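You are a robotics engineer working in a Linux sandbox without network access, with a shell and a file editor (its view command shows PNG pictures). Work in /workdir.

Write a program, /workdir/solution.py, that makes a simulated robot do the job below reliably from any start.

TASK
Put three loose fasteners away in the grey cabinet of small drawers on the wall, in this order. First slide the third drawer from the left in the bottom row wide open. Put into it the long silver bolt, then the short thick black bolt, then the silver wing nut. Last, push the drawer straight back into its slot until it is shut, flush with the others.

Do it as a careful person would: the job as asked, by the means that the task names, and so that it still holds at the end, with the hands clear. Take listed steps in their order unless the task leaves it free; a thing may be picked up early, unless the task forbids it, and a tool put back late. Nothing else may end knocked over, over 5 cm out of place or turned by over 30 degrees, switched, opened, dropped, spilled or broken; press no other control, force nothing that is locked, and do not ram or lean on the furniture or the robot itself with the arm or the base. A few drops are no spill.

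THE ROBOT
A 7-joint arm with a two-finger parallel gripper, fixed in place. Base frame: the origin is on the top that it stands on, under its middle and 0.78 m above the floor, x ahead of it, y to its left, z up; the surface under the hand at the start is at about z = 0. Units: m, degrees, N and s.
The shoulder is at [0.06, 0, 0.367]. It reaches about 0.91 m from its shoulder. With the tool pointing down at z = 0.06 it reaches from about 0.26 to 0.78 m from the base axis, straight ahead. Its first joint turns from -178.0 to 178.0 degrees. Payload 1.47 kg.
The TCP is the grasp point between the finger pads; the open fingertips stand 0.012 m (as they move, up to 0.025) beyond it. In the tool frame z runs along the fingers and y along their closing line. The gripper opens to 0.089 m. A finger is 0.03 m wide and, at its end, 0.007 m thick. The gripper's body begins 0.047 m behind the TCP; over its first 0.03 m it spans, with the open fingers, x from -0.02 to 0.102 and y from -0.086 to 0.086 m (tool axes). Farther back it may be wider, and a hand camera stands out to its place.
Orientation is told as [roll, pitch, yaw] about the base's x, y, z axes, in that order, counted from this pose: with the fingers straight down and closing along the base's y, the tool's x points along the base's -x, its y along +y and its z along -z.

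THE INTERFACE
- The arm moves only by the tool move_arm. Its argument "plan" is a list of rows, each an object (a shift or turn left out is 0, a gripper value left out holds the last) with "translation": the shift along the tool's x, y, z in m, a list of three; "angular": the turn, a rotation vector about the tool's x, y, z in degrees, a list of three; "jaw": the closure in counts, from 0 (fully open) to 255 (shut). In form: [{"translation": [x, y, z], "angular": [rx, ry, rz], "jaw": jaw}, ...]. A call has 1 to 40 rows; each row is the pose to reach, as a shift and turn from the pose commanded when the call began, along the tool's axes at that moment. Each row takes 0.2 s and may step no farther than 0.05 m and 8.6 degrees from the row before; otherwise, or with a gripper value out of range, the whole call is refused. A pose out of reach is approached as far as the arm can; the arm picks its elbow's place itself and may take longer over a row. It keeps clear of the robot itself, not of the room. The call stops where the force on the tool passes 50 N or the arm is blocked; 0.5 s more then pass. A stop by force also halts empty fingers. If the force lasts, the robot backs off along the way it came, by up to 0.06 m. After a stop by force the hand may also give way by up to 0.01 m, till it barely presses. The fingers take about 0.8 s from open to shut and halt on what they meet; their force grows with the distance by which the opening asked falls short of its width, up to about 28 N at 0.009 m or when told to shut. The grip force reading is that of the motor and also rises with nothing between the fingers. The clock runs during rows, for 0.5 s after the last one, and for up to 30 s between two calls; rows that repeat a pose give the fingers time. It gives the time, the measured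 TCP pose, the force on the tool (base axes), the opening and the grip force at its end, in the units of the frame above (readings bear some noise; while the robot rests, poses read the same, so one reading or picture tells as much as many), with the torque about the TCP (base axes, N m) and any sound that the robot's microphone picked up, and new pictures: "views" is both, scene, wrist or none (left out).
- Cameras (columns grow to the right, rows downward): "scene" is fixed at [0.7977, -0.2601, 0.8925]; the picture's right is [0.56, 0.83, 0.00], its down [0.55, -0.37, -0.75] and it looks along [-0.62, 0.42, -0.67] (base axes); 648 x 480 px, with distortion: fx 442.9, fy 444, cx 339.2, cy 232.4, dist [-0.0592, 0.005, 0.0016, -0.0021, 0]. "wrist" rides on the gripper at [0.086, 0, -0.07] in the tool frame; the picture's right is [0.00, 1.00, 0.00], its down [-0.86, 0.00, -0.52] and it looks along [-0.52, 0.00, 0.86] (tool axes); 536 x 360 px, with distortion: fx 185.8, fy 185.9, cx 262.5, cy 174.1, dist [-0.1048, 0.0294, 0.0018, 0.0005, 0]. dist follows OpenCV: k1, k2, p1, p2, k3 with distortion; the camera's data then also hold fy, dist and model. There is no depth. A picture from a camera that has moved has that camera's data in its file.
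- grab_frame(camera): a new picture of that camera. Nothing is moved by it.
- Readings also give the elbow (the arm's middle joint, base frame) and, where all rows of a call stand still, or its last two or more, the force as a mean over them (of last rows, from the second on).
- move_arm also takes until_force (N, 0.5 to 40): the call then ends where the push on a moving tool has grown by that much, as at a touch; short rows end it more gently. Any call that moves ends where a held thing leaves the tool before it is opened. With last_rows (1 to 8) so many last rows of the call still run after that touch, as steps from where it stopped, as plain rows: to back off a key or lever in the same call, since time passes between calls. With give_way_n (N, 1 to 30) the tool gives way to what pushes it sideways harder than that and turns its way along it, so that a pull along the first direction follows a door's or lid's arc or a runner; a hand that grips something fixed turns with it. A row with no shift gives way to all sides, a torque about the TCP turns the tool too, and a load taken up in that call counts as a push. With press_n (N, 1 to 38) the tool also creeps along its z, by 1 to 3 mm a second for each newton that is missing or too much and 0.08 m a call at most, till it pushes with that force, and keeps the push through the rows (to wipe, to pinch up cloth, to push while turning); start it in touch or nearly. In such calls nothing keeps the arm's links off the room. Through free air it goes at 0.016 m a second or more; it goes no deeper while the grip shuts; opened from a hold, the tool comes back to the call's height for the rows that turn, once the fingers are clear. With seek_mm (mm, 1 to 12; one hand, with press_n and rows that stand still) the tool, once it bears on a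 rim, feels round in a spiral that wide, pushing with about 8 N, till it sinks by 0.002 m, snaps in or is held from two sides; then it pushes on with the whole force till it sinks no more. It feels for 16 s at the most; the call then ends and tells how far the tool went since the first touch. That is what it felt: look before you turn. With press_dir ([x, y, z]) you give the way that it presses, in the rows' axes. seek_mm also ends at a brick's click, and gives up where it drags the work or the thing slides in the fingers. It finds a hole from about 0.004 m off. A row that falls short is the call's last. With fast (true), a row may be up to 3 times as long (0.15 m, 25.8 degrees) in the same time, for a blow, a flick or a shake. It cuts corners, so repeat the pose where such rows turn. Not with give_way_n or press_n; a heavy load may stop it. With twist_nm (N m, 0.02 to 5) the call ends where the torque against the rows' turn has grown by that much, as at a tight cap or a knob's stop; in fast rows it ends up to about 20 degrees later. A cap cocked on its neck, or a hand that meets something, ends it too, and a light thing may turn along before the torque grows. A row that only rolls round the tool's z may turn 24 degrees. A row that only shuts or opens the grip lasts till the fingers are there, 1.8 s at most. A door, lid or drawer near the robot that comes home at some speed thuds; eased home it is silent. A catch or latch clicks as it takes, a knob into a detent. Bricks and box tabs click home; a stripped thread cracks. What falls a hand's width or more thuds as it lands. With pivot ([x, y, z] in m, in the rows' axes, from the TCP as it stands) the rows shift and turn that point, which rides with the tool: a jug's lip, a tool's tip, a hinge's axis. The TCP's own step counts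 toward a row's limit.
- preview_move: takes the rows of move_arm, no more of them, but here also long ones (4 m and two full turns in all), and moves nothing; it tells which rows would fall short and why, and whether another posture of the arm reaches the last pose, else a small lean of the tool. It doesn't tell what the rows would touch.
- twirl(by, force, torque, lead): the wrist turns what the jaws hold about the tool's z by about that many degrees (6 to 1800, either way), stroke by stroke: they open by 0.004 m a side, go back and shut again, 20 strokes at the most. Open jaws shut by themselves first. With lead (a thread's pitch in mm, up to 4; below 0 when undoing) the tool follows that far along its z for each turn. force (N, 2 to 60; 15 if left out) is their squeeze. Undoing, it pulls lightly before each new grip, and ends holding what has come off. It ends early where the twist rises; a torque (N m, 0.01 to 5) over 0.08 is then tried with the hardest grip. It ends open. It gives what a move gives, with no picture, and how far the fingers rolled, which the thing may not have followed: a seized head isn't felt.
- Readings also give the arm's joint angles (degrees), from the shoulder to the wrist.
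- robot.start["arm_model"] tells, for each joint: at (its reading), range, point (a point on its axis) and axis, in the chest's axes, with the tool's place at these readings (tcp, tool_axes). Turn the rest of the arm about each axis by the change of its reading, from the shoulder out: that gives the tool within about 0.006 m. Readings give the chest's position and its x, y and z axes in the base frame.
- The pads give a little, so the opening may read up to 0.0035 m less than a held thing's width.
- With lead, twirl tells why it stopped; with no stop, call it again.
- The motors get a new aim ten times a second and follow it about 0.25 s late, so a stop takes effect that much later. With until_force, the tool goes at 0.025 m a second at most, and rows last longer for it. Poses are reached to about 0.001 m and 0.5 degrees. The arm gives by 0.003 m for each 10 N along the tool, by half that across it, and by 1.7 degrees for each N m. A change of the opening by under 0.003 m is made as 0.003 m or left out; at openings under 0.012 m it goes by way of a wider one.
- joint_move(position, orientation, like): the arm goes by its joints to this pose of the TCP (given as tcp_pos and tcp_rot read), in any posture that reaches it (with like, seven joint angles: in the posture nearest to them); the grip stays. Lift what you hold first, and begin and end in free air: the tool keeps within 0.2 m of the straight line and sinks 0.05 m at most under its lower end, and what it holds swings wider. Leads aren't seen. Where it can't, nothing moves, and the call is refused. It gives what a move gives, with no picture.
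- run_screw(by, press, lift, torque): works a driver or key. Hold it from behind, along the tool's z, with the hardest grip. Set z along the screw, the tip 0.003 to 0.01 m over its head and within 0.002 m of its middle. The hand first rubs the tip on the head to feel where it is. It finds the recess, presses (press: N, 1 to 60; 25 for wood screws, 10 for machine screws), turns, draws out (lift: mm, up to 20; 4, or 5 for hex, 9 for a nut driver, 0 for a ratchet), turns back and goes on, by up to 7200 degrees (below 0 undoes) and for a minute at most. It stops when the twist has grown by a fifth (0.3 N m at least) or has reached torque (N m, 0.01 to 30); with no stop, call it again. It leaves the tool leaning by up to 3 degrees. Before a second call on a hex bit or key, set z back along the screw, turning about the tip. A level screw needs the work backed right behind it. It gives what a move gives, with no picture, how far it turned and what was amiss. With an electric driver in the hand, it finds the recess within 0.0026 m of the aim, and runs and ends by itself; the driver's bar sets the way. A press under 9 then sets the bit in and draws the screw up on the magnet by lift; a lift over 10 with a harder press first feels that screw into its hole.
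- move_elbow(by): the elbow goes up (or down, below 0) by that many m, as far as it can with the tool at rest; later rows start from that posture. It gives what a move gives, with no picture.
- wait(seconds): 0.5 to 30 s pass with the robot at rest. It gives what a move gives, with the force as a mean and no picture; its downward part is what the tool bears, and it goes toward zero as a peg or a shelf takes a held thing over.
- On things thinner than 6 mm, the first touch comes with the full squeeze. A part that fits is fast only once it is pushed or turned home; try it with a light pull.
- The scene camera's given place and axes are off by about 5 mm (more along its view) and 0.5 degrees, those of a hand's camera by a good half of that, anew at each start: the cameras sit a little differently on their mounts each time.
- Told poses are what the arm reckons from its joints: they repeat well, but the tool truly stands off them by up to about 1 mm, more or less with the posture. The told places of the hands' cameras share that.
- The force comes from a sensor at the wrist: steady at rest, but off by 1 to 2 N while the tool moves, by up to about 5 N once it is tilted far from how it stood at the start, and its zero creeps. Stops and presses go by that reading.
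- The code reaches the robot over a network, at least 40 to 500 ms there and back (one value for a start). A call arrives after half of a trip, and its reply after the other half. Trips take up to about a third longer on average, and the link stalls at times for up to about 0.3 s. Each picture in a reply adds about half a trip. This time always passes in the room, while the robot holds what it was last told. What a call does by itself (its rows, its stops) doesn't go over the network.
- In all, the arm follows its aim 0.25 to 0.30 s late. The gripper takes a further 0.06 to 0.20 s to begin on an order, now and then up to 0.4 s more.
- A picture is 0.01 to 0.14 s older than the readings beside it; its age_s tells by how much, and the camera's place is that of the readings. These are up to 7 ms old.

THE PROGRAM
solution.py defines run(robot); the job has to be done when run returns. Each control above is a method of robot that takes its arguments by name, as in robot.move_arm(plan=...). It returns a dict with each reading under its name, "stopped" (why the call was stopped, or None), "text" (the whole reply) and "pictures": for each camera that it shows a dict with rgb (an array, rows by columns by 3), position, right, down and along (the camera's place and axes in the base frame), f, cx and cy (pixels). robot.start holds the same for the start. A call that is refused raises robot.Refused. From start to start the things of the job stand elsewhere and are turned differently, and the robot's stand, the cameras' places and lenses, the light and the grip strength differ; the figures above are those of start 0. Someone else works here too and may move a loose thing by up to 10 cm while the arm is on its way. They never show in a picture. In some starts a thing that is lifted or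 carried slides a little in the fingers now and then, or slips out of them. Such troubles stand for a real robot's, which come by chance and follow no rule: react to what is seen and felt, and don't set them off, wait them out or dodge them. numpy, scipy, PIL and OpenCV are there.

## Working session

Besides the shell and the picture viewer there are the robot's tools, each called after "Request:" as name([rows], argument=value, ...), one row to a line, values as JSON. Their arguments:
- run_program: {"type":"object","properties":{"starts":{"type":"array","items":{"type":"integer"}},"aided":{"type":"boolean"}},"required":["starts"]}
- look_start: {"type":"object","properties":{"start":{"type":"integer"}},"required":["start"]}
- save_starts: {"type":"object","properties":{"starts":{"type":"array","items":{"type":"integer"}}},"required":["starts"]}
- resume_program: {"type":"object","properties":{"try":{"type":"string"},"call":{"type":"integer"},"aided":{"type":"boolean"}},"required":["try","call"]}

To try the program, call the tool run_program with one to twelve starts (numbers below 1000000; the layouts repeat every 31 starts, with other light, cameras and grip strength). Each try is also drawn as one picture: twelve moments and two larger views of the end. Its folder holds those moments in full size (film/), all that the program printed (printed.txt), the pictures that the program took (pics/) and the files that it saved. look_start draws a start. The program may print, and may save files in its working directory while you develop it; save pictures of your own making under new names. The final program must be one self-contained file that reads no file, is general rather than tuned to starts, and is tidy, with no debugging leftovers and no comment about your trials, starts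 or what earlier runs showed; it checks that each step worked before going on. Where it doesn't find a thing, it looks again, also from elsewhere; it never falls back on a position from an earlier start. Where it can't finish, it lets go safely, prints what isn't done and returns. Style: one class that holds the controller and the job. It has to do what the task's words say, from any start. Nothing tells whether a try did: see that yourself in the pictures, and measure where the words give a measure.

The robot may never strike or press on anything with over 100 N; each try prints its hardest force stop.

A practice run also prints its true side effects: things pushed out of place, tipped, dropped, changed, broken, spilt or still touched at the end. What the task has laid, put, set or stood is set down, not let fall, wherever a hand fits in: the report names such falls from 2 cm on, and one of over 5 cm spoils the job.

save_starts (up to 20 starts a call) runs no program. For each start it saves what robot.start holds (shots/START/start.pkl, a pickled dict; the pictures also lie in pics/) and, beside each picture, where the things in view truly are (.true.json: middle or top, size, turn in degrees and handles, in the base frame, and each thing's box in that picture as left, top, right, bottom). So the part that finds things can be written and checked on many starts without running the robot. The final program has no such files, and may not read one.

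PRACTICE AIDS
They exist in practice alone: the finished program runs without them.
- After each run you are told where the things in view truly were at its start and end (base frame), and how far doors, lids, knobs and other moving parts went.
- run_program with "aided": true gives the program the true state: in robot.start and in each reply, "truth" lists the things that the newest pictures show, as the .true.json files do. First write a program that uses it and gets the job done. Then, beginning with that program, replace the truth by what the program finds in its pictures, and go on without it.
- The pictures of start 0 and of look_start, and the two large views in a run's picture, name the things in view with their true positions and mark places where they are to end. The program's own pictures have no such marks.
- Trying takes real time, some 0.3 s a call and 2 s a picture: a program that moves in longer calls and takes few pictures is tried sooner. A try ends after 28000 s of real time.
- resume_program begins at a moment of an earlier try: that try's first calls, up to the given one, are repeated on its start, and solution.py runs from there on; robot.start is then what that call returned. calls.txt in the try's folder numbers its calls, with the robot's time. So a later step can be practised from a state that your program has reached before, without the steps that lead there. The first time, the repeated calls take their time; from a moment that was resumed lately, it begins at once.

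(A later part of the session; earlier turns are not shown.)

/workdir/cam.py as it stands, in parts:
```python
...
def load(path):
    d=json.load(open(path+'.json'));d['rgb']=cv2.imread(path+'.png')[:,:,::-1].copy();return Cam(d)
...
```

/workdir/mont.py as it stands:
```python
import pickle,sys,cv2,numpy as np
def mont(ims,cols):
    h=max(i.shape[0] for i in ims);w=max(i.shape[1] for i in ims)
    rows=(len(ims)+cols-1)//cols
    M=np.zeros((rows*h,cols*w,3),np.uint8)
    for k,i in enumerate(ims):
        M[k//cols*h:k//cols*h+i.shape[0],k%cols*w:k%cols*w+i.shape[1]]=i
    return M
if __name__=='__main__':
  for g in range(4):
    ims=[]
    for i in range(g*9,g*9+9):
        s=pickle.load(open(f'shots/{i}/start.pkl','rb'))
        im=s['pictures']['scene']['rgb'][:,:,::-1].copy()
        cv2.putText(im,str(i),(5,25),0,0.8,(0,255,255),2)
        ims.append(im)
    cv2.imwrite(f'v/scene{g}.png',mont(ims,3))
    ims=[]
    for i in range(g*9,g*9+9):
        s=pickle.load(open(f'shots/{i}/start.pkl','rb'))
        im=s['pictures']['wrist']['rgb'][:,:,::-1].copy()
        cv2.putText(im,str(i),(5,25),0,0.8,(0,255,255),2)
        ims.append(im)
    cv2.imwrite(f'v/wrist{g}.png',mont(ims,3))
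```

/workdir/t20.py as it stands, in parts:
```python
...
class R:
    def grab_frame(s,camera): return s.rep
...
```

View /workdir/v/a.png

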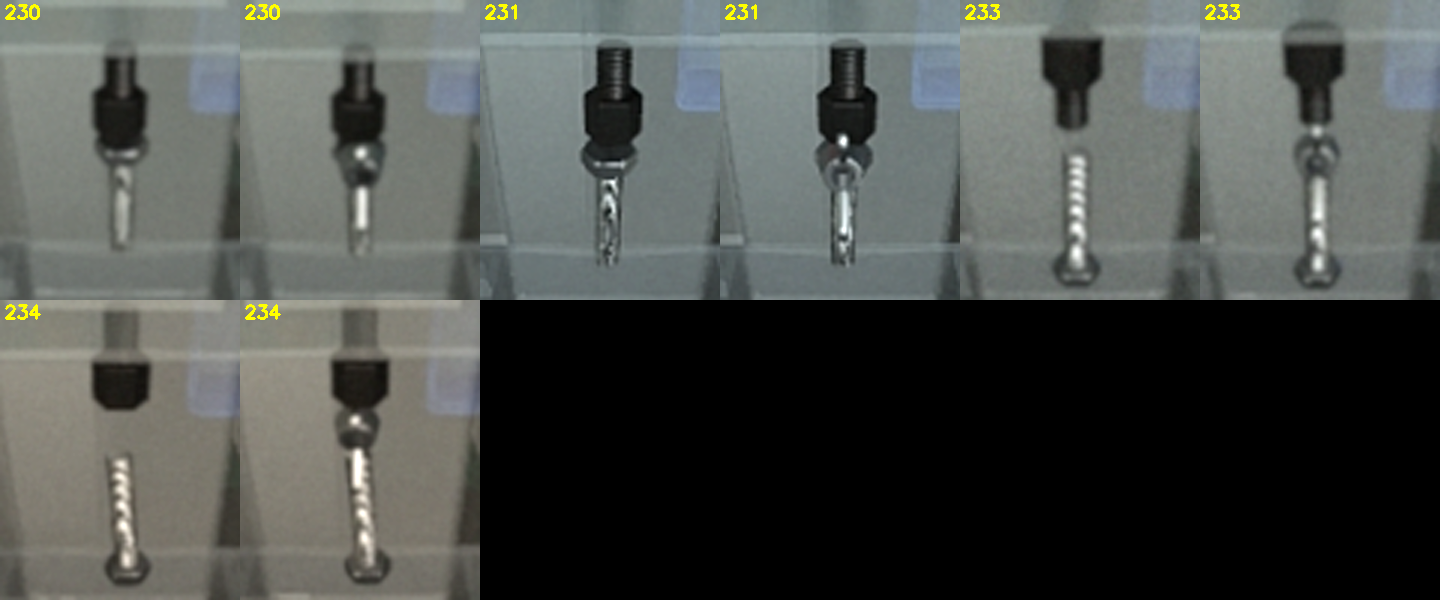

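```bash
cd /workdir && sed -n 400,844p solution.py
```

```text
        """Look into the open drawer; gives the area that changed since the last look (mm2)."""
        self.move(self.over_drawer(-0.082), opening=FULL_OPENING)
        floor = self.top_view(self.look(), np.array([-0.032, -0.118, DRAWER_FLOOR + LYING]), (64, 118))
        floor = np.log(cv2.GaussianBlur(floor.mean(2), (0, 0), 1.2) + 8)
        change = floor - (floor if self.contents is None else self.contents)
        self.contents = floor
        self.move(self.over_drawer())
        return np.sum(abs(change - np.nanmedian(change)) > 0.15)

    # ---------------------------------------------------------------- seeing the fasteners

    @staticmethod
    def disc(size):
        return cv2.getStructuringElement(cv2.MORPH_ELLIPSE, (size, size))

    @staticmethod
    def solids(name):
        """A lying fastener as convex solids (mm), each with how much it stands out."""
        def ring(radius, corners):
            angles = 2 * np.pi / corners * np.arange(corners)
            return radius * np.c_[np.cos(angles), np.sin(angles)]

        if name != 'wing nut':
            return [([[x, y, 8 + z] for x in ends for y, z in ring(radius, corners)], 1)
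                    for *ends, radius, corners in FASTENERS[name]['rods']]
        wings = [([[side * x, y, z] for x, z in WING for y in (-1.1, 1.1)], 0.6) for side in (1, -1)]
        return wings + [([[x, y, z] for z in (low, 8) for x, y in ring(radius, 12)], shade)
                        for low, radius, shade in ((0, 6.2, 0.5), (8, 6.2, 1), (8, 2.8, 0.1))]

    def silhouette(self, name, heading, eye):
        """A fastener in a top view taken from eye (mm from it), and a mask with a margin."""
        shape, mask = np.zeros((2, 85, 85), np.uint8)
        for corners, shade in self.solids(name):
            corners = corners @ self.turn([0, 0, 1], heading).T
            seen = eye[:2] + (corners[:, :2] - eye[:2]) * (eye[2] - 1000 * LYING) / (eye[2] - corners[:, 2:])
            hull = cv2.convexHull(np.int32(np.round(16 * (seen + 42))))
            cv2.fillConvexPoly(shape, hull, int(255 * shade), shift=4)
            cv2.fillConvexPoly(mask, hull, 1, shift=4)
        return (cv2.GaussianBlur(np.float32(shape) / 255, (0, 0), np.linalg.norm(eye) / 230),
                np.float32(cv2.dilate(mask, self.disc(17))))

    def novelty(self, top, earlier):
        """How far each pixel of a top view belongs to a small thing that wasn't there earlier."""
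        now, then = (np.log(cv2.GaussianBlur(image, (0, 0), 1) + 10) for image in (top, earlier))
        small = np.maximum(*(cv2.morphologyEx(np.nan_to_num(now), hat, self.disc(23))
                             for hat in (cv2.MORPH_TOPHAT, cv2.MORPH_BLACKHAT)))
        now -= np.nanmedian(now - then, axis=(0, 1))
        change = np.maximum(now - cv2.dilate(then, None), cv2.erode(then, None) - now)
        void = np.isnan(change + then).any(2) | (top[..., 1] > 1.6 * top[..., 0])
        return 70 * np.where(void, 0, np.minimum(change, small).clip(0, 0.85).max(2))

    @staticmethod
    def bench_colour(image):
        green = image[..., 1] > 1.15 * image[..., 0]
        return np.median(image[green], axis=0) if green.any() else np.full(3, 50, np.float32)

    def contrast(self, top, name):
        """How far each pixel of a top view is black, or silver, rather than green like the bench."""
        bench = self.bench_colour(top)
        red, green, blue = cv2.split(np.where(np.isnan(top), bench, top) / bench[1])
        return 75 * red - 100 * green if name == 'black bolt' else 50 * np.sqrt(np.minimum(red, blue) + 0.2)

    def relief(self, view, name, corner, size):
        """A top view and how far each pixel stands out, from an earlier view if there is one."""
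        top = self.top_view(view, corner, size)
        if 'earlier' in view:
            tint = self.novelty(top, self.top_view(view['earlier'], corner, size))
        else:
            tint = self.contrast(top, name)
        smooth = cv2.GaussianBlur(tint, (0, 0), 2)
        grounds = (cv2.morphologyEx(smooth, cv2.MORPH_OPEN, np.ones(box)) for box in ((35, 35), (1, 81)))
        return np.nan_to_num(top), tint - np.maximum(*grounds)

    def fit(self, view, name, near):
        """Fit a fastener's silhouette near a place. Gives the score, place and heading."""
        reach = FASTENERS[name]['reach']
        top, relief = (image[58 - reach:reach - 58, 58 - reach:reach - 58]
                       for image in self.relief(view, name, near + [-0.1, -0.1, LYING], (201, 201)))

        def match(heading):
            shape, mask = self.silhouette(name, heading, 1000 * (view['place'] - near))
            scores = cv2.matchTemplate(relief, shape, cv2.TM_CCOEFF_NORMED, mask=mask)
            _, score, _, corner = cv2.minMaxLoc(np.nan_to_num(scores, posinf=0))
            return score, corner, heading, shape, mask

        best = max(map(match, np.radians(np.arange(0, 360, 12))), key=lambda found: found[0])
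        score, (x, y), heading, shape, mask = max(map(match, best[2] + np.radians([-6, -3, 0, 3, 6])),
                                                  key=lambda found: found[0])
        relief, top = relief[y:y + 85, x:x + 85], top[y:y + 85, x:x + 85]
        place = near + np.array([x - reach, y - reach, 0]) / 1000
        inner, outer = shape > 0.6 * shape.max(), (mask > 0) & (shape < 0.05)
        colour, around = top[inner].mean(0) + 1, top[outer]
        colourless = 0.88 < colour[1] / colour[0] < 1.38
        score *= colourless * min(1, (relief[inner].mean() - relief[outer].mean()) / 15)
        past_edge = place[1] + (np.nonzero(outer)[0] - 42) / 1000 < BENCH[0, 1] + 0.03
        on_bench = np.mean((around[:, 1] > 1.15 * around[:, 0]) | past_edge)
        if 'earlier' in view:
            ground, silver = self.bench_colour(view['rgb'][::8, ::8])[1], 0.95
        else:
            ground, silver = np.median(around[:, 1]), 1.2
            score *= np.clip(2 * on_bench - 0.8, 0, 1)
        shade = colour[1] / (ground + 1)
        right_shade = shade < 0.82 if name == 'black bolt' else shade > silver
        return Sighting(score * right_shade, place, heading, on_bench > 0.25, view)

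    def under_plate(self, place):
        inside = (self.origin + self.axes @ place)[:2]
        return np.all(PLATE[0, :2] + 0.03 < inside) and np.all(inside < PLATE[2, :2] - 0.03)

    def doubts(self, place):
        return sum(np.linalg.norm((place - at)[:2]) < 0.02 for at in self.doubtful)

    def spot(self, view, name, area, least=0.6):
        """The best sighting of a fastener that the picture gives within an area, or None."""
        corner, size = np.r_[area[0] - 0.05, 0], np.int32(1000 * (area[1] - area[0]) + 100)
        relief = cv2.GaussianBlur(self.relief(view, name, corner + [0, 0, LYING], tuple(size))[1], (0, 0), 4)
        summits = (relief == cv2.dilate(relief, np.ones((31, 31)))) & (relief > 7)
        peaks = np.argwhere(summits[50:-50, 50:-50]) + 50
        plain = {key: view[key] for key in view if key != 'earlier'}
        sightings = []
        for row, column in sorted(peaks, key=lambda at: -relief[tuple(at)])[:12]:
            near = corner + [column / 1000, row / 1000, 0]
            if self.under_plate(near):
                continue
            seen = self.fit(view, name, near)
            weight = seen.score - 0.08 * min(self.doubts(seen.place), 3)
            if weight > least and all(self.fit(plain, other, near).score < max(0.65, seen.score)
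                                      for other in self.loose if other != name):
                sightings.append(seen._replace(score=weight))
        return max(sightings, key=lambda seen: seen.score, default=None)

    def survey(self, places):
        """Look down on the bench from one place after another; gives each place with its picture."""
        self.grip(FULL_OPENING)
        for x, y, height in places:
            pose = self.above(np.array([x, y, 0]), -np.pi / 2, height)
            if pose and self.swing(*pose):
                yield (x, y, height), self.look(hide_fingers=True)

    def search(self, name, places, area, least=0.6):
        """The first sighting of a fastener within an area from any of the places, or None."""
        sightings = (self.spot(view, name, area, least) for _, view in self.survey(places))
        return next(filter(None, sightings), None)

    def search_changes(self, name):
        """Find a fallen fastener as what is new on the bench, and its height by the lines of sight."""
        views = (dict(view, earlier=self.overviews[at]) for at, view in self.survey(self.overviews))
        sightings = list(filter(None, (self.spot(view, name, BENCH, least=0.45) for view in views)))
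        if not sightings:
            return None
        groups = ([other for other in sightings if np.linalg.norm(other.place - seen.place) < 0.03]
                  for seen in sightings)
        group = max(groups, key=lambda group: sum(seen.score - 0.3 for seen in group))
        best = max(group, key=lambda seen: seen.score)
        alike = [seen for seen in group if seen.score > best.score - 0.2]
        heights = [0] if best.on_bench else [LOW_TOP] if len(alike) < 2 else np.arange(0, 0.03, 0.002)
        sights = [(seen.view['place'] - seen.place) / seen.view['place'][2] for seen in alike]
        tracks = np.array([seen.place + np.outer(heights, sight) for seen, sight in zip(alike, sights)])
        return best._replace(place=tracks[:, tracks.var(0).sum(1).argmin()].mean(0))

    def look_closely(self, name, place):
        area = np.clip(place[:2] + [[-0.12], [0.12]], CLEAR_STRIP[0],
                       np.maximum(CLEAR_STRIP[1], place[:2] + 0.025))
        return self.spot(self.look(hide_fingers=True), name, area)

    # ---------------------------------------------------------------- moving the fasteners

    def leaning(self, pos, heading, tilt):
        """Fingers down, but leant along the arm for a very near or far place, or back from tall things."""
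        out = (pos - self.shoulder)[:2]
        distance = np.linalg.norm(out)
        way = [0, 1] if pos[1] > TALL_THINGS - 0.07 else out / distance * (1 if distance > 0.45 else -1)
        return self.downward(heading, np.multiply(way, np.radians(tilt)))

    def easy(self, pos, rot):
        joints = self.posture(pos, rot)
        return joints is not None and 35 < np.degrees(joints[3]) < 176 and abs(joints[6]) < 2.9

    def above(self, pos, heading, distance=0.1):
        """The most upright pose that points at pos from a distance and is reached with ease, or None."""
        turns = (self.leaning(pos, heading, tilt) for tilt in TILTS)
        poses = ((pos - distance * rot[:, 2], rot) for rot in turns)
        return next((pose for pose in poses if self.easy(*pose)), None)

    def plate_clearance(self, pos, rot):
        """The gap between the hand and the rim of the plate that the robot stands on."""
        rim = np.linspace(PLATE, np.roll(PLATE, 1, axis=0), 60).reshape(-1, 3)
        rim = ((np.vstack([rim, rim - [0, 0, 0.02]]) - self.origin) @ self.axes - pos) @ rot
        return min(np.linalg.norm(rim - np.clip(rim, *box), axis=1).min() for box in HAND_BOXES)

    def surroundings(self, name, seen):
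        """Top views round a fastener: where its ground is covered, and how near other things are (mm).

        Stains look like things, so nearness counts only by the clutter or after a blocked descent.
        """
        top = self.top_view(seen.view, seen.place + [-0.08, -0.08, LYING], (161, 161))
        red, green, _ = cv2.split(cv2.GaussianBlur(top, (0, 0), 1.5) + 1)
        occupied = green < 1.12 * red
        own, margin = (np.pad(image, 38) for image in
                       self.silhouette(name, seen.heading, 1000 * (seen.view['place'] - seen.place)))
        if not seen.on_bench:
            ground = np.nanmedian(green[(margin > 0) & (own < 0.05)])
            occupied &= (abs(np.log(green / ground)) > 0.5) | (own > 0.3)
        others = occupied & (cv2.dilate(own, self.disc(9)) < 0.1)
        if not (others.any() and (self.blocked or seen.place[1] > CLEAR_STRIP[1, 1] - 0.035)):
            return occupied, np.zeros(occupied.shape)
        return occupied, (10 - distance_transform_edt(~others) + distance_transform_edt(others)).clip(0)

    def grasp_cost(self, grasp, seen, occupied, nearness):
        """How awkward a grasp is: lopsided, a long turn away, with the camera over the clutter,
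        near the robot's plate, with the fingertips by other things, or like one that has failed."""
        heading, pos, rot, opening = grasp
        over_clutter = max(0, 0.11 * rot[1, 0] + min(0, pos[1] - CLEAR_STRIP[1, 1] + 0.02))
        farthest = pos[1] + max(0.057, opening / 2 + 0.04) - 0.06 * rot[1, 2]
        clearance = self.plate_clearance(pos, rot)
        if over_clutter > 0.05 or farthest > TALL_THINGS or clearance < 0.002:
            return np.inf
        tips = [[x, side * (opening / 2 + y), TIP - LYING]
                for x, y, side in product((-0.012, 0, 0.012), (0, 0.005, 0.01), (1, -1))]
        columns, rows, _ = np.int32(1000 * (pos + tips @ rot.T - seen.place) + 80.5).T
        repeats = sum(np.linalg.norm(pos - other.pos) + abs(opening - other.opening)
                      + 0.02 * abs(np.sin(heading - other.heading)) < 0.006 for other in self.failed)
        return (70 * rot[2, 1] ** 2 + 0.3 * np.sin(heading) - 0.3 * rot[:, 0] @ self.rot[:, 0]
                + 60 * over_clutter + 400 * max(0, 0.01 - clearance)
                + 12 * max(0, occupied[rows, columns].mean() - 0.06) + 0.5 * nearness[rows, columns].max()
                + 1.5 * repeats)

    @staticmethod
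    def holds(kind):
        """Ways across a fastener, or by a bolt's ends: turn, offset, opening and how odd that is."""
        for askew, shift, wider in product(np.radians(SKEWS), kind['shifts'], (0, 0.01, -0.012, -0.018)):
            oddness = 4 * abs(askew) + 80 * abs(wider) + 80 * abs(shift - kind['shifts'][0])
            yield askew, (shift, 0, LYING), kind['opening'] + wider + 0.02 * abs(askew), oddness
        if 'length' in kind:
            for shift in (0, 0.005, -0.005, 0.01, -0.01):
                yield np.pi / 2, (0, shift, LYING), kind['length'] + 0.013, 4 + 80 * abs(shift)

    def grasps(self, name, seen):
        """The ways to take a fastener that the arm reaches, the plainest and least awkward first."""
        surroundings, options = self.surroundings(name, seen), []
        lie = self.turn([0, 0, 1], seen.heading)
        for (askew, offset, opening, oddness), flip, tilt in product(self.holds(FASTENERS[name]),
                                                                     (0, np.pi), TILTS):
            heading = seen.heading + flip + askew
            rot = self.leaning(seen.place, heading, tilt)
            droop = (opening / 2 + 0.007) * abs(rot[2, 1]) + 0.011 * abs(rot[2, 0])
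            pos = seen.place + lie @ offset - (TIP + droop - LYING) * rot[:, 2]
            grasp = Grasp(heading, pos, rot, opening)
            options.append((oddness + tilt / 10 + self.grasp_cost(grasp, seen, *surroundings), grasp))
        options.sort(key=lambda option: option[0])
        return (grasp for cost, grasp in options
                if cost < np.inf and all(self.easy(*self.short_of(grasp, up)) for up in (0.09, 0)))

    @staticmethod
    def short_of(grasp, distance):
        return grasp.pos - distance * grasp.rot[:, 2], grasp.rot

    def hover(self, grasp):
        """A pose over a grasp, or before it, where the hand has room to turn; or None."""
        return self.above(np.minimum(grasp.pos, [np.inf, CLEAR_STRIP[1, 1], np.inf]), grasp.heading, 0.125)

    def close_to(self, pos, rot):
        return np.linalg.norm(pos - self.pos) < 0.04 and self.rot[:, 0] @ rot[:, 0] > -0.2

    def choices(self, name, seen, nearest_first):
        """The best grasps, each with its hover pose; those under the hand may be put first."""
        pairs = ((grasp, self.hover(grasp)) for grasp in islice(self.grasps(name, seen), 60))
        pairs = (pair for pair in pairs if pair[1])
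        return sorted(pairs, key=lambda pair: not self.close_to(*pair[1])) if nearest_first else pairs

    def in_reach(self, grasp):
        places = np.array([self.short_of(grasp, distance)[0] for distance in (0.08, 0.035, -0.006)])
        plan = self.rows(places, Rotation.from_matrix([grasp.rot] * 3))
        plan[0]['jaw'] = self.jaw(grasp.opening)
        return 'every row is in reach' in self.robot.preview_move(plan=plan)['text']

    def approach(self, name):
        """Find a fastener, hover over it and look again. Gives the grasp to take it, or None."""
        in_the_clear = self.search(name, SURVEYS, CLEAR_STRIP)
        seen = in_the_clear or self.search_changes(name) or self.search(name, OVERVIEWS, BENCH, least=0.66)
        if seen is None:
            self.require(self.doubtful, 'the %s was not found' % name)
            self.doubtful = []
            return None
        for looks in range(5):
            for grasp, hover in self.choices(name, seen, nearest_first=looks > 1):
                if looks and self.close_to(*hover):
                    if self.in_reach(grasp):
                        return grasp
                elif self.swing(*hover):
                    break
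            else:
                return None
            closer = self.look_closely(name, seen.place) if in_the_clear else seen
            if not (closer or self.doubts(seen.place)):
                self.doubtful.append(seen.place)
                return None
            seen = closer or seen
        return None

    def descend(self, grasp, opening=None):
        """Feel down along a grasp, or a little aside if a finger lands on something. False if blocked."""
        self.move(self.short_of(grasp, 0.11), opening=opening)
        if self.touch(self.short_of(grasp, 0.025), step=0.005, force=5):
            return False
        for aside in (0, 0.003, -0.003, 0.006, -0.006):
            beside = grasp._replace(pos=grasp.pos + aside * grasp.rot[:, 1])
            if aside:
                self.move((self.pos - 0.008 * grasp.rot[:, 2], grasp.rot), self.short_of(beside, 0.025))
            self.touch(self.short_of(beside, TIP - 0.007 - grasp.pos[2]), step=0.003)
            if self.pos[2] < grasp.pos[2] + 0.007:
                return True
        return False

    def lift(self, grasp):
        """Go up from a grasp; what is held near the bench's edge is first drawn in from it."""
        if self.holding and grasp.pos[1] < OFF_THE_EDGE:
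            inland = np.maximum(grasp.pos, [self.shoulder[0] + OFF_THE_STAND, OFF_THE_EDGE, 0])
            low, high = (self.above(inland, grasp.heading, distance) for distance in (0.04, 0.125))
            if low and high:
                return self.move(self.short_of(grasp, 0.03), low, high, step=0.025)
        clear = self.short_of(grasp, max(0.09, self.pos[2] + 0.01 - grasp.pos[2]))
        return self.move(clear, self.hover(grasp), step=0.025)

    def pick(self, name, grasp):
        """Come down around a fastener, shut the fingers and lift. False if it isn't held then."""
        if self.descend(grasp, grasp.opening):
            self.shift(z=max(0, 1.2 * grasp.opening ** 2 - 0.01 * abs(grasp.rot[2, 1])))
            self.grip(0)
            kind = FASTENERS[name]
            fits = self.width < kind['span'] or abs(self.width - kind.get('length', 0)) < 0.004
            if not (self.holding and fits):
                self.grip(grasp.opening)
        else:
            self.blocked = True
        if not self.holding:
            self.doubtful.append(grasp.pos)
            self.failed.append(grasp)
        return self.lift(grasp) and self.holding

    def carry(self, pos, rot):
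        """Take the hand to a downward pose, round the stand and turning the way its wrist allows.

        If the wrist has flipped over, or the arm falls short, it goes by its joints instead.
        """
        if abs(self.joints[4]) > np.pi / 2:
            return self.swing(pos, rot)
        roll = self.posture(pos, rot)[6] - self.joints[6]
        heading = np.arctan2(self.rot[1, 0], self.rot[0, 0])
        sweep = self.wrap(np.arctan2(rot[1, 0], rot[0, 0]) - heading + roll) - roll
        start, lean = self.pos, self.rot[:2, 2]
        poses = []
        for part in (0.2, 0.4, 0.6, 0.8):
            place = start + (pos - start) * part
            out = (place - self.shoulder) * [1, 1, 0]
            place += out * max(0, OFF_THE_STAND / np.linalg.norm(out) - 1)
            poses.append((place, self.downward(heading + sweep * part, lean + (rot[:2, 2] - lean) * part)))
        return self.move(*poses, (pos, rot)) or (not self.state['stopped'] and self.swing(pos, rot))

    def set_down(self, y, tilt):
        """Lower the held thing into the drawer. True if it came to bear low enough and was let go."""
        floor = DRAWER_FLOOR + TIP
        entry = self.over_drawer(-0.082, tilt=tilt)
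        if not self.move(entry):
            return False
        inside = self.over_drawer(np.clip(y, -0.09, -0.07), floor + 0.03, tilt)
        if not self.touch(inside, self.over_drawer(y, floor + 0.018, tilt), step=0.006):
            self.touch(self.over_drawer(y, floor - 0.006, tilt))
        low = self.pos[2] < floor + 0.025
        laid = low and self.holding
        if laid:
            self.grip(self.width + 0.0045)
        way_out = [(self.pos + [0, 0, 0.018], self.rot), inside] if low else []
        self.move(*way_out, entry, step=0.012)
        return laid

    def put_back(self, grasp):
        """Lay the held thing down on the open part of the bench, as near as may be to where it was taken."""
        left = self.shoulder[0] + OFF_THE_STAND
        pos = np.clip(grasp.pos, [left, OFF_THE_EDGE, TIP], [left + 0.3, OFF_THE_CLUTTER, TIP])
        spot = Grasp(-np.pi / 2, pos, self.downward(-np.pi / 2), self.width + 0.008)
        self.carry(*self.short_of(spot, 0.125))
        self.descend(spot)
        self.require(self.pos[2] < TIP + 0.05 or not self.holding, 'there is no room on the bench')
        self.grip(spot.opening)
        self.move(self.short_of(spot, 0.125), step=0.025)

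    def put_away(self, name):
        """Take a fastener to the drawer, anew after each mishap, till it is seen inside."""
        kind = FASTENERS[name]
        self.doubtful, self.failed, self.blocked = [], [], False
        for _ in range(20):
            grasp = self.grasp = self.approach(name)
            if grasp is None:
                continue
            if self.pick(name, grasp) and self.width < kind['span'] and self.carry(*self.over_drawer()):
                laid = False
                for y, tilt in (kind['spot'], (-0.075, 8)):
                    if self.holding:
                        laid = self.set_down(y, tilt)
                if self.holding:
                    self.move(self.over_drawer())
                elif self.drawer_gain() > (60 if laid else 250):
                    self.loose.remove(name)
                    return
            if self.holding:
                self.failed.append(grasp)
                self.put_back(grasp)
        raise RuntimeError('the %s could not be put away' % name)

    # ---------------------------------------------------------------- the job

    def prepare(self):
        """Find and open the drawer, and note how it and the bench look before anything is moved."""
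        self.find_cabinet()
        self.face_drawer()
        self.open_drawer()
        self.require(self.swing(*self.over_drawer()), 'the drawer is out of reach')
        self.drawer_gain()
        self.overviews = dict(self.survey(OVERVIEWS))

    def let_go(self):
        """Lay down or release what the hand still holds, and draw the hand back."""
        if self.holding and self.grasp:
            self.put_back(self.grasp)
        elif self.holding:
            self.grip(self.width + 0.02)
        self.move((self.pos - 0.04 * self.rot[:, 2], self.rot))

    def run(self):
        steps = [('open the drawer', self.prepare),
                 *(('put away the ' + name, partial(self.put_away, name)) for name in FASTENERS),
                 ('shut the drawer', self.shut_drawer)]
        for done, (_, step) in enumerate(steps):
            try:
                step()
            except (RuntimeError, self.robot.Refused) as trouble:
                print('Stopped: %s. Not done: %s.' % (trouble, ', '.join(label for label, _ in steps[done:])))
                with suppress(RuntimeError, self.robot.Refused):
                    self.let_go()
                return


def run(robot):
    Job(robot).run()
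```

```bash
cd /workdir && ls runs/040_start233 runs/040_start233/pics | head -80; cat > t60.py <<'E'
import sys,glob,json,cv2,numpy as np
from mont import mont
ims=[]
for s,calls in ((233,(37,49,61,73,86)),(234,(34,46,58,70)),(229,(34,47,89,104))):
    run='runs/040_start%d'%s
    C=[l.split() for l in open(run+'/calls.txt')]
    grabs=[int(c[0]) for c in C if c[-1]=='grab_frame']
    P=sorted(glob.glob(run+'/pics/*_wrist.png'))
    print(s,len(grabs),len(P),grabs,[p.split('/')[-1][:3] for p in P])
E
python3 t60.py
```

```text
runs/040_start233:
calls.txt
film
film.png
pics
printed.txt
solution.py

runs/040_start233/pics:
000_scene.json
000_scene.png
000_wrist.json
000_wrist.png
002_scene.json
002_scene.png
005_wrist.json
005_wrist.png
006_scene.json
006_scene.png
010_wrist.json
010_wrist.png
032_wrist.json
032_wrist.png
037_wrist.json
037_wrist.png
039_wrist.json
039_wrist.png
042_wrist.json
042_wrist.png
045_wrist.json
045_wrist.png
048_wrist.json
048_wrist.png
061_wrist.json
061_wrist.png
063_wrist.json
063_wrist.png
076_wrist.json
076_wrist.png
079_wrist.json
079_wrist.png
091_wrist.json
091_wrist.png
094_wrist.json
094_wrist.png
107_wrist.json
107_wrist.png
110_wrist.json
110_wrist.png
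127_wrist.json
127_wrist.png
132_wrist.json
132_wrist.png
134_wrist.json
134_wrist.png
154_wrist.json
154_wrist.png
158_wrist.json
158_wrist.png
161_wrist.json
161_wrist.png
178_wrist.json
178_wrist.png
233 25 24 [2, 4, 5, 8, 24, 28, 30, 32, 35, 37, 47, 49, 59, 61, 71, 73, 84, 86, 101, 105, 107, 124, 128, 130, 145] ['000', '005', '010', '032', '037', '039', '042', '045', '048', '061', '063', '076', '079', '091', '094', '107', '110', '127', '132', '134', '154', '158', '161', '178']
234 23 22 [2, 4, 5, 8, 21, 25, 27, 29, 32, 34, 44, 46, 56, 58, 68, 70, 85, 89, 91, 106, 110, 112, 127] ['000', '005', '010', '028', '033', '035', '038', '042', '045', '058', '061', '073', '076', '088', '091', '109', '113', '116', '134', '138', '140', '157']
229 21 20 [2, 4, 5, 8, 21, 25, 27, 29, 32, 34, 45, 47, 62, 66, 68, 83, 87, 89, 102, 104, 119] ['000', '005', '010', '028', '033', '035', '038', '041', '044', '058', '060', '080', '084', '087', '105', '110', '112', '127', '129', '146']
```

```bash
cd /workdir && cat > t60.py <<'E'
import sys,glob,json,cv2,numpy as np
from mont import mont
ims=[]
for s,names in ((233,('048','063','079','094','110')),(234,('045','061','076','091')),(229,('044','060','112','129'))):
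    run='runs/040_start%d'%s
    for n in names:
        a=cv2.imread(run+'/pics/%s_wrist.png'%n)[40:280,120:410]
        j=json.load(open(run+'/pics/%s_wrist.json'%n)); print(s,n,np.round(j['position'],3),np.round(j['along'],2))
        a=(a*(90/np.percentile(a,70))).clip(0,255).astype(np.uint8)
        cv2.putText(a,'%d %s'%(s,n),(4,18),0,.6,(0,255,255),2); ims.append(a)
    while len(ims)%5: ims.append(np.zeros_like(ims[0]))
cv2.imwrite('v/a.png',mont(ims,5))
E
python3 t60.py
```

```text
233 048 [ 0.367 -0.565  0.219] [ 0.08  0.51 -0.86]
233 063 [ 0.363 -0.523  0.219] [ 0.26  0.45 -0.86]
233 079 [ 0.382 -0.534  0.22 ] [ 0.32  0.4  -0.86]
233 094 [ 0.371 -0.554  0.218] [ 0.32  0.41 -0.85]
233 110 [ 0.372 -0.382  0.219] [ 0.32  0.4  -0.86]
234 045 [ 0.444 -0.068  0.219] [-0.52  0.03 -0.86]
234 061 [ 0.459 -0.015  0.218] [-0.51  0.05 -0.86]
234 076 [0.474 0.008 0.219] [-0.51  0.08 -0.86]
234 091 [0.478 0.017 0.218] [-0.5   0.13 -0.85]
229 044 [ 0.562 -0.082  0.219] [ 0.46  0.24 -0.86]
229 060 [0.553 0.005 0.219] [ 0.46  0.24 -0.86]
229 112 [ 0.787 -0.101  0.219] [-0.47  0.21 -0.86]
229 129 [0.691 0.039 0.218] [-0.31  0.41 -0.86]
```

View /workdir/v/a.png

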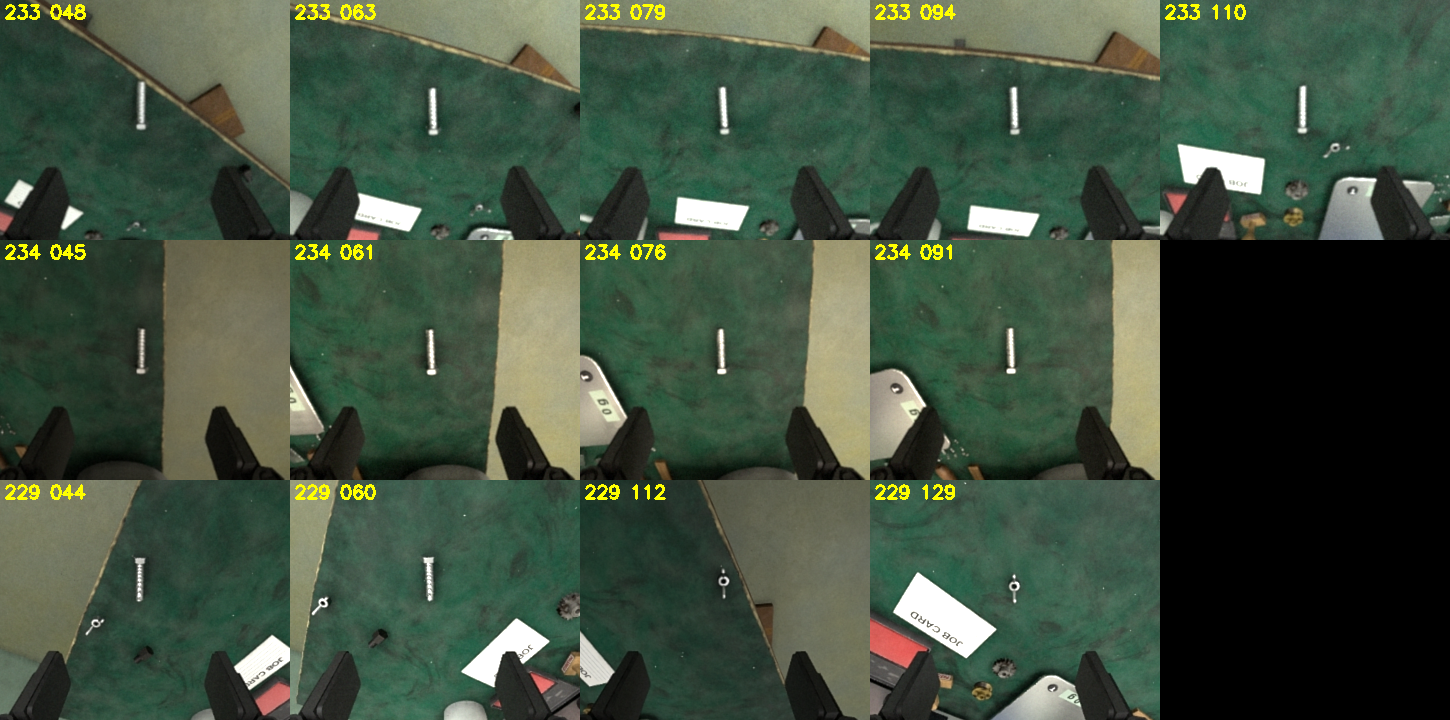

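```bash
cd /workdir && cp solution.py final_keep.py && sed -n 33,44p runs/040_start234/calls.txt && sed -n 89,102p runs/040_start229/calls.txt && cat > solution.py <<'E'
def run(robot):
    s = robot.start
    print({k: s.get(k) for k in ('time_s', 'tcp_pos', 'tcp_rot', 'width', 'gripper_force', 'contact_force', 'stopped')})
    print(s.get('text'))
    robot.grab_frame(camera='wrist')
E
sed -n 1,66p final_keep.py; sed -n 165,225p final_keep.py
```

```text
33 83.4 s joint_move
34 83.6 s grab_frame
35 85.3 s preview_move
36 86.9 s move_arm
37 91.7 s move_arm
38 94.7 s move_arm
39 96.3 s move_arm
40 97.7 s move_arm
41 99.6 s move_arm
42 101.3 s move_arm
43 104.2 s joint_move
44 104.4 s grab_frame
89 186.6 s grab_frame
90 187.6 s preview_move
91 189.0 s move_arm
92 193.6 s move_arm
93 195.8 s move_arm
94 197.2 s move_arm
95 200.0 s move_arm
96 201.4 s move_arm
97 202.6 s move_arm
98 205.1 s move_arm
99 207.1 s move_arm
100 208.9 s move_arm
101 210.3 s joint_move
102 210.3 s grab_frame
"""Put a long bolt, a black bolt and a wing nut away in a drawer of the wall cabinet.

Poses are kept in the cabinet frame once the cabinet is found: the origin lies on the bench
under the front of the shut drawer, x runs to the right, y into the wall and z up (m, rad).
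"""
from collections import namedtuple
from contextlib import suppress
from functools import partial
from itertools import islice, product

import cv2
import numpy as np
from scipy.ndimage import distance_transform_edt, uniform_filter1d
from scipy.spatial.transform import Rotation, Slerp

# The hand: how far the shut fingertips stand beyond the TCP, the picture row (from the middle) at
# which the fingers begin, its bulk in tool axes, and the leans and turns tried for a grasp (degrees).
FINGERS_DOWN = np.diag([-1.0, 1.0, -1.0])
FULL_OPENING, TIP, FINGER_ROWS = 0.0888, 0.025, 26
HAND_BOXES = np.array([[[-0.016, -0.056, -0.075], [0.016, 0.056, -0.02]],
                       [[-0.032, -0.04, -0.2], [0.032, 0.04, -0.047]],
                       [[-0.057, -0.02, -0.13], [0.108, 0.02, -0.06]]])
TILTS = (0, 4, 8, 12, 17, 23, 29, 35)
SKEWS = (0, 15, -15, 30, -30, 45, -45)

# The robot's stand (base frame): the first joint's axis, its free range, and the plate's corners.
SHOULDER = np.array([0.06, 0.0, 0.0])
AZIMUTHS = np.radians([-90, 100])
PLATE = np.array([[-0.135, -0.135, 0.1], [0.14, -0.135, 0.1], [0.14, 0.205, 0.1], [-0.135, 0.205, 0.1]])

# The cabinet: four by four drawers, each with a flat tab that the shut fingers meet at TAB_TOUCH.
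COLUMN, ROW, LOWEST_SHELF = 0.097, 0.073, 0.219
TARGET_COLUMN = 2
TAB_HEIGHT, TAB_WIDTH, TAB_TOUCH = 0.264, 0.056, -0.047
TRAVEL, DRAWER_FLOOR = 0.125, 0.232

# The bench and its clear front strip (x, y from and to), and places from which they are seen.
BENCH = np.array([[-0.35, -0.64], [0.48, -0.17]])
CLEAR_STRIP = np.array([[-0.35, -0.64], [0.48, -0.35]])
SURVEYS = ((0.08, -0.49, 0.25), (0.26, -0.47, 0.2), (-0.08, -0.47, 0.2))
OVERVIEWS = ((-0.06, -0.32, 0.25), (0.14, -0.32, 0.25), (0.08, -0.49, 0.25))

# The height of a lying fastener's middle; the open part of the bench (y from and to, and distance
# from the shoulder); the y at which tall things begin, and the usual height of the low ones.
LYING = 0.008
OFF_THE_EDGE, OFF_THE_CLUTTER, OFF_THE_STAND = -0.55, -0.43, 0.3
TALL_THINGS, LOW_TOP = -0.152, 0.016

# rods: from, to, radius and corners along the fastener's heading (mm); reach: how far its middle
# may lie from its most striking part (mm); opening and shifts: how wide and where along it the
# fingers come down; span: the widest grip that goes into the drawer; spot: y and lean of the hand
# where it is set down in the drawer. WING is the outline of one of the nut's wings (mm).
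FASTENERS = {
    'long bolt': dict(length=0.058, rods=((-29, -22, 8, 6), (-22, 29, 4.3, 10)), reach=30, opening=0.036,
                      shifts=(0.005, -0.004, 0.014, 0.022), span=0.016, spot=(-0.046, 16)),
    'black bolt': dict(length=0.032, rods=((-16, 0, 9.5, 6), (0, 16, 5.7, 10)), reach=18, opening=0.044,
                       shifts=(0, -0.012, 0.01), span=0.037, spot=(-0.097, 2)),
    'wing nut': dict(reach=18, opening=0.036, shifts=(0, -0.01, 0.01), span=0.026, spot=(-0.075, 8)),
}
WING = ((5, 2), (5, 8), (12, 18), (17, 19), (19, 15), (17, 10))

Sighting = namedtuple('Sighting', 'score place heading on_bench view')
Grasp = namedtuple('Grasp', 'heading pos rot opening')


class Job:

    # ---------------------------------------------------------------- moves

    def jaw(self, opening):
        return int(np.clip(round(255 * (1 - opening / FULL_OPENING)), 0, 255))

    def grip(self, opening):
        self.state = self.robot.move_arm(plan=[{'jaw': self.jaw(opening)}])

    def rows(self, places, turns):
        angles = (Rotation.from_matrix(self.rot.T) * turns).as_rotvec(degrees=True)
        return [{'translation': shift.tolist(), 'angular': angle.tolist()}
                for shift, angle in zip((places - self.pos) @ self.rot, angles)]

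    def move(self, *poses, step=0.035, opening=None, **guards):
        """Go straight from pose to pose, easing in and out. False if stopped or short."""
        places = np.array([self.pos] + [pos for pos, _ in poses])
        turns = Rotation.from_matrix([self.rot] + [rot for _, rot in poses])
        lengths = np.maximum(np.linalg.norm(np.diff(places, axis=0), axis=1) / step,
                             (turns[:-1].inv() * turns[1:]).magnitude() / 0.125)
        marks = np.r_[0, np.cumsum(lengths + 1e-3)]
        paces = np.cumsum(np.r_[0.5, np.ones(int(marks[-1])), 0.5, 0.15, 0])
        times = np.minimum(paces / paces[-1] * marks[-1], marks[-1])
        places = np.column_stack([np.interp(times, marks, along) for along in places.T])
        turns = Slerp(marks, turns)(times)
        for part in np.array_split(np.arange(len(times)), (len(times) + 39) // 40):
            plan = self.rows(places[part], turns[part])
            if opening is not None:
                plan[0]['jaw'] = self.jaw(opening)
            self.state = self.robot.move_arm(plan=plan, **guards)
            if self.state['stopped'] or np.linalg.norm(self.pos - places[part[-1]]) > 0.01:
                return False
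        return True

    def touch(self, *poses, step=0.002, force=3):
        """Go slowly through the poses till something is felt. False if nothing was."""
        self.move(*poses, step=step, until_force=force)
        return bool(self.state['stopped'])

    def shift(self, x=0.0, y=0.0, z=0.0, **options):
        return self.move((self.pos + [x, y, z], self.rot), **options)

    def swing(self, pos, rot, joints=None):
        """Go to a pose in free air by the joints. False if the arm can't."""
        pos = np.asarray(pos, float)
        joints = self.posture(pos, rot) if joints is None else joints
        if joints is None:
            return False
        angles = Rotation.from_matrix(self.axes @ rot @ FINGERS_DOWN).as_euler('xyz', degrees=True)
        try:
            self.state = self.robot.joint_move(position=(self.origin + self.axes @ pos).tolist(),
                                               orientation=angles.tolist(),
                                               like=np.degrees(joints).tolist())
        except self.robot.Refused:
            return False
        return not self.state['stopped']

    @staticmethod
    def require(condition, trouble):
        if not condition:
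            raise RuntimeError(trouble)
```

Request:
resume_program(try="040_start234", call=40)

```text
start 234: the program ran to its end; ended at 98 s after 1 calls; force stops 0; side effects: hex bolt is still touched; picture: runs/041_start234/film.png
truly, at the start (base frame, m): bottom third small parts cabinet drawer middle [0.419, 0.601, 0.249], slid to 0.0 (shut 0.0, open 0.125); bolt middle [0.35, -0.063, 0.009], turned -5.0 degrees; bottom third small parts cabinet drawer inside top [0.419, 0.602, 0.232], turned 0.0 degrees; black bolt middle [0.656, -0.072, 0.008], turned -28.0 degrees; wing nut middle [0.638, 0.11, 0.01], turned 3.0 degrees; top second small parts cabinet drawer middle [0.321, 0.601, 0.468], slid to 0.0 (shut 0.0, open 0.125); top left small parts cabinet drawer middle [0.225, 0.601, 0.468], slid to 0.0 (shut 0.0, open 0.125); top third small parts cabinet drawer middle [0.419, 0.601, 0.468], slid to 0.0 (shut 0.0, open 0.125); second second small parts cabinet drawer middle [0.321, 0.601, 0.395], slid to 0.0 (shut 0.0, open 0.125); drill lever middle [0.095, 0.336, 0.263], turned to -0.0 degrees (shut 0.0, open 72.0); second left small parts cabinet drawer middle [0.225, 0.601, 0.395], slid to 0.0 (shut 0.0, open 0.125); second third small parts cabinet drawer middle [0.419, 0.601, 0.395], slid to 0.0 (shut 0.0, open 0.125); top right small parts cabinet drawer middle [0.516, 0.601, 0.468], slid to 0.0 (shut 0.0, open 0.125); third second small parts cabinet drawer middle [0.321, 0.601, 0.322], slid to 0.0 (shut 0.0, open 0.125); third left small parts cabinet drawer middle [0.225, 0.601, 0.322], slid to 0.0 (shut 0.0, open 0.125); second right small parts cabinet drawer middle [0.516, 0.601, 0.395], slid to 0.0 (shut 0.0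, open 0.125)
truly, at the end (base frame, m): bottom third small parts cabinet drawer middle [0.419, 0.476, 0.249], slid to 0.1248 (shut 0.0, open 0.125); bolt middle [0.35, -0.062, 0.009], turned -4.0 degrees; black bolt middle [0.656, -0.072, 0.008], turned -28.0 degrees; wing nut middle [0.638, 0.11, 0.01], turned 3.0 degrees; digital scale tare button middle [0.38, 0.209, 0.019], slid to -0.0 (shut 0.0, open 0.002); drill chip middle [0.238, 0.185, 0.002], turned 42.0 degrees; drill chip middle [0.217, 0.184, 0.002], turned 8.0 degrees; drill chip middle [0.199, 0.184, 0.002], turned 51.0 degrees; drill chip middle [0.235, 0.205, 0.002], turned 12.0 degrees; drill chip middle [0.217, 0.204, 0.002], turned 11.0 degrees; drill chip middle [0.2, 0.205, 0.002], turned 152.0 degrees; steel gear middle [0.465, 0.23, 0.009], turned 0.0 degrees; drill chip middle [0.215, 0.223, 0.002], turned 0.0 degrees; drill chip middle [0.199, 0.221, 0.002], turned 161.0 degrees; job card middle [0.585, 0.205, 0.001], turned -6.0 degrees; digital scale middle [0.325, 0.295, 0.009], turned 0.0 degrees
truly, parts that move: bottom third small parts cabinet drawer slides from 0 (shut) to 125 (open) mm: 0 at the start, 0 to 124.8 on the way, 124.8 at the end; top second small parts cabinet drawer slides from 0 (shut) to 125 (open) mm: 0 at the start, 0 to 0 on the way, 0 at the end; top left small parts cabinet drawer slides from 0 (shut) to 125 (open) mm: 0 at the start, 0 to 0 on the way, 0 at the end; top third small parts cabinet drawer slides from 0 (shut) to 125 (open) mm: 0 at the start, 0 to 0 on the way, 0 at the end; second second small parts cabinet drawer slides from 0 (shut) to 125 (open) mm: 0 at the start, 0 to 0 on the way, 0 at the end; drill lever turns from 0 (shut) to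 72 (open) degrees: -0 at the start, -0 to -0 on the way, -0 at the end; second left small parts cabinet drawer slides from 0 (shut) to 125 (open) mm: 0 at the start, 0 to 0 on the way, 0 at the end; second third small parts cabinet drawer slides from 0 (shut) to 125 (open) mm: 0 at the start, 0 to 0 on the way, 0 at the end
{'time_s': 97.7, 'tcp_pos': [0.3533, -0.0616, 0.0262], 'tcp_rot': [0.0, -0.1, 177.2], 'width': 0.0095, 'gripper_force': 21.0, 'contact_force': [1.0, 0.4, 0.6], 'stopped': None}
time_s: 97.7
tcp_pos: [0.3533, -0.0616, 0.0262]
tcp_rot: [0.0, -0.1, 177.2]
contact_force: [1.0, 0.4, 0.6]
mean force: [0.47, 0.26, 0.36]
torque: [-0.04, 0.06, 0.0]
width: 0.0095
gripper_force: 21.0
joint angles: [-11.5, 22.3, 0.0, 159.9, 1.0, -2.2, -9.8]
elbow: [0.216, -0.0319, 0.618]
joints allow a turn about the tool's z of: [240.0, -220.0]
chest position: [-0.0001, -0.0001, 0.3669]
chest axes: [[1.0, 0.0, 0.0], [0.0, 1.0, 0.0], [0.0, 0.0, 1.0]]
```

Request:
resume_program(try="040_start234", call=41)

```text
start 234: the program ran to its end; ended at 101 s after 1 calls; force stops 0; side effects: hex bolt is still touched; picture: runs/042_start234/film.png
truly, at the start (base frame, m): bottom third small parts cabinet drawer middle [0.419, 0.601, 0.249], slid to 0.0 (shut 0.0, open 0.125); bolt middle [0.35, -0.063, 0.009], turned -5.0 degrees; bottom third small parts cabinet drawer inside top [0.419, 0.602, 0.232], turned 0.0 degrees; black bolt middle [0.656, -0.072, 0.008], turned -28.0 degrees; wing nut middle [0.638, 0.11, 0.01], turned 3.0 degrees; top second small parts cabinet drawer middle [0.321, 0.601, 0.468], slid to 0.0 (shut 0.0, open 0.125); top left small parts cabinet drawer middle [0.225, 0.601, 0.468], slid to 0.0 (shut 0.0, open 0.125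); top third small parts cabinet drawer middle [0.419, 0.601, 0.468], slid to 0.0 (shut 0.0, open 0.125); second second small parts cabinet drawer middle [0.321, 0.601, 0.395], slid to 0.0 (shut 0.0, open 0.125); drill lever middle [0.095, 0.336, 0.263], turned to -0.0 degrees (shut 0.0, open 72.0); second left small parts cabinet drawer middle [0.225, 0.601, 0.395], slid to 0.0 (shut 0.0, open 0.125); second third small parts cabinet drawer middle [0.419, 0.601, 0.395], slid to 0.0 (shut 0.0, open 0.125); top right small parts cabinet drawer middle [0.516, 0.601, 0.468], slid to 0.0 (shut 0.0, open 0.125); third second small parts cabinet drawer middle [0.321, 0.601, 0.322], slid to 0.0 (shut 0.0, open 0.125); third left small parts cabinet drawer middle [0.225, 0.601, 0.322], slid to 0.0 (shut 0.0, open 0.125); second right small parts cabinet drawer middle [0.516, 0.601, 0.395], slid to 0.0 (shut 0.0, open 0.125)
truly, at the end (base frame, m): bottom third small parts cabinet drawer middle [0.419, 0.476, 0.249], slid to 0.1248 (shut 0.0, open 0.125); bolt middle [0.357, -0.018, 0.132], turned -4.0 degrees; black bolt middle [0.656, -0.072, 0.008], turned -28.0 degrees; wing nut middle [0.638, 0.11, 0.01], turned 3.0 degrees; digital scale tare button middle [0.38, 0.209, 0.019], slid to -0.0 (shut 0.0, open 0.002); steel gear middle [0.465, 0.23, 0.009], turned 0.0 degrees; digital scale middle [0.325, 0.295, 0.009], turned 0.0 degrees; job card middle [0.585, 0.205, 0.001], turned -6.0 degrees; brass pulley middle [0.465, 0.3, 0.011], turned 0.0 degrees; hand file middle [0.064, 0.238, 0.011], turned -176.0 degrees; aluminium blank middle [0.175, 0.295, 0.006], turned 14.0 degrees; inspection stamp middle [0.54, 0.32, 0.031], turned 23.0 degrees; emery stick middle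 [0.055, 0.191, 0.005], turned 175.0 degrees; aluminium blank middle [0.196, 0.35, 0.006], turned -27.0 degrees; ink pad middle [0.635, 0.325, 0.008], turned 0.0 degrees
truly, parts that move: bottom third small parts cabinet drawer slides from 0 (shut) to 125 (open) mm: 0 at the start, 0 to 124.8 on the way, 124.8 at the end; top second small parts cabinet drawer slides from 0 (shut) to 125 (open) mm: 0 at the start, 0 to 0 on the way, 0 at the end; top left small parts cabinet drawer slides from 0 (shut) to 125 (open) mm: 0 at the start, 0 to 0 on the way, 0 at the end; top third small parts cabinet drawer slides from 0 (shut) to 125 (open) mm: 0 at the start, 0 to 0 on the way, 0 at the end; second second small parts cabinet drawer slides from 0 (shut) to 125 (open) mm: 0 at the start, 0 to 0 on the way, 0 at the end; drill lever turns from 0 (shut) to 72 (open) degrees: -0 at the start, -0 to -0 on the way, -0 at the end; second left small parts cabinet drawer slides from 0 (shut) to 125 (open) mm: 0 at the start, 0 to 0 on the way, 0 at the end; second third small parts cabinet drawer slides from 0 (shut) to 125 (open) mm: 0 at the start, 0 to 0 on the way, 0 at the end
{'time_s': 100.5, 'tcp_pos': [0.3604, -0.0177, 0.1494], 'tcp_rot': [0.0, 0.0, 176.8], 'width': 0.0095, 'gripper_force': 20.9, 'contact_force': [0.1, 0.1, -0.4], 'stopped': None}
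time_s: 100.5
tcp_pos: [0.3604, -0.0177, 0.1494]
tcp_rot: [0.0, 0.0, 176.8]
contact_force: [0.1, 0.1, -0.4]
torque: [-0.02, 0.01, 0.01]
width: 0.0095
gripper_force: 20.9
joint angles: [-1.4, -10.4, -2.2, 163.1, -0.9, 27.3, 0.6]
elbow: [0.0579, -0.002, 0.665]
joints allow a turn about the tool's z of: [220.0, -220.0]
chest position: [-0.0001, -0.0001, 0.3669]
chest axes: [[1.0, 0.0, 0.0], [0.0, 1.0, 0.0], [0.0, 0.0, 1.0]]
```

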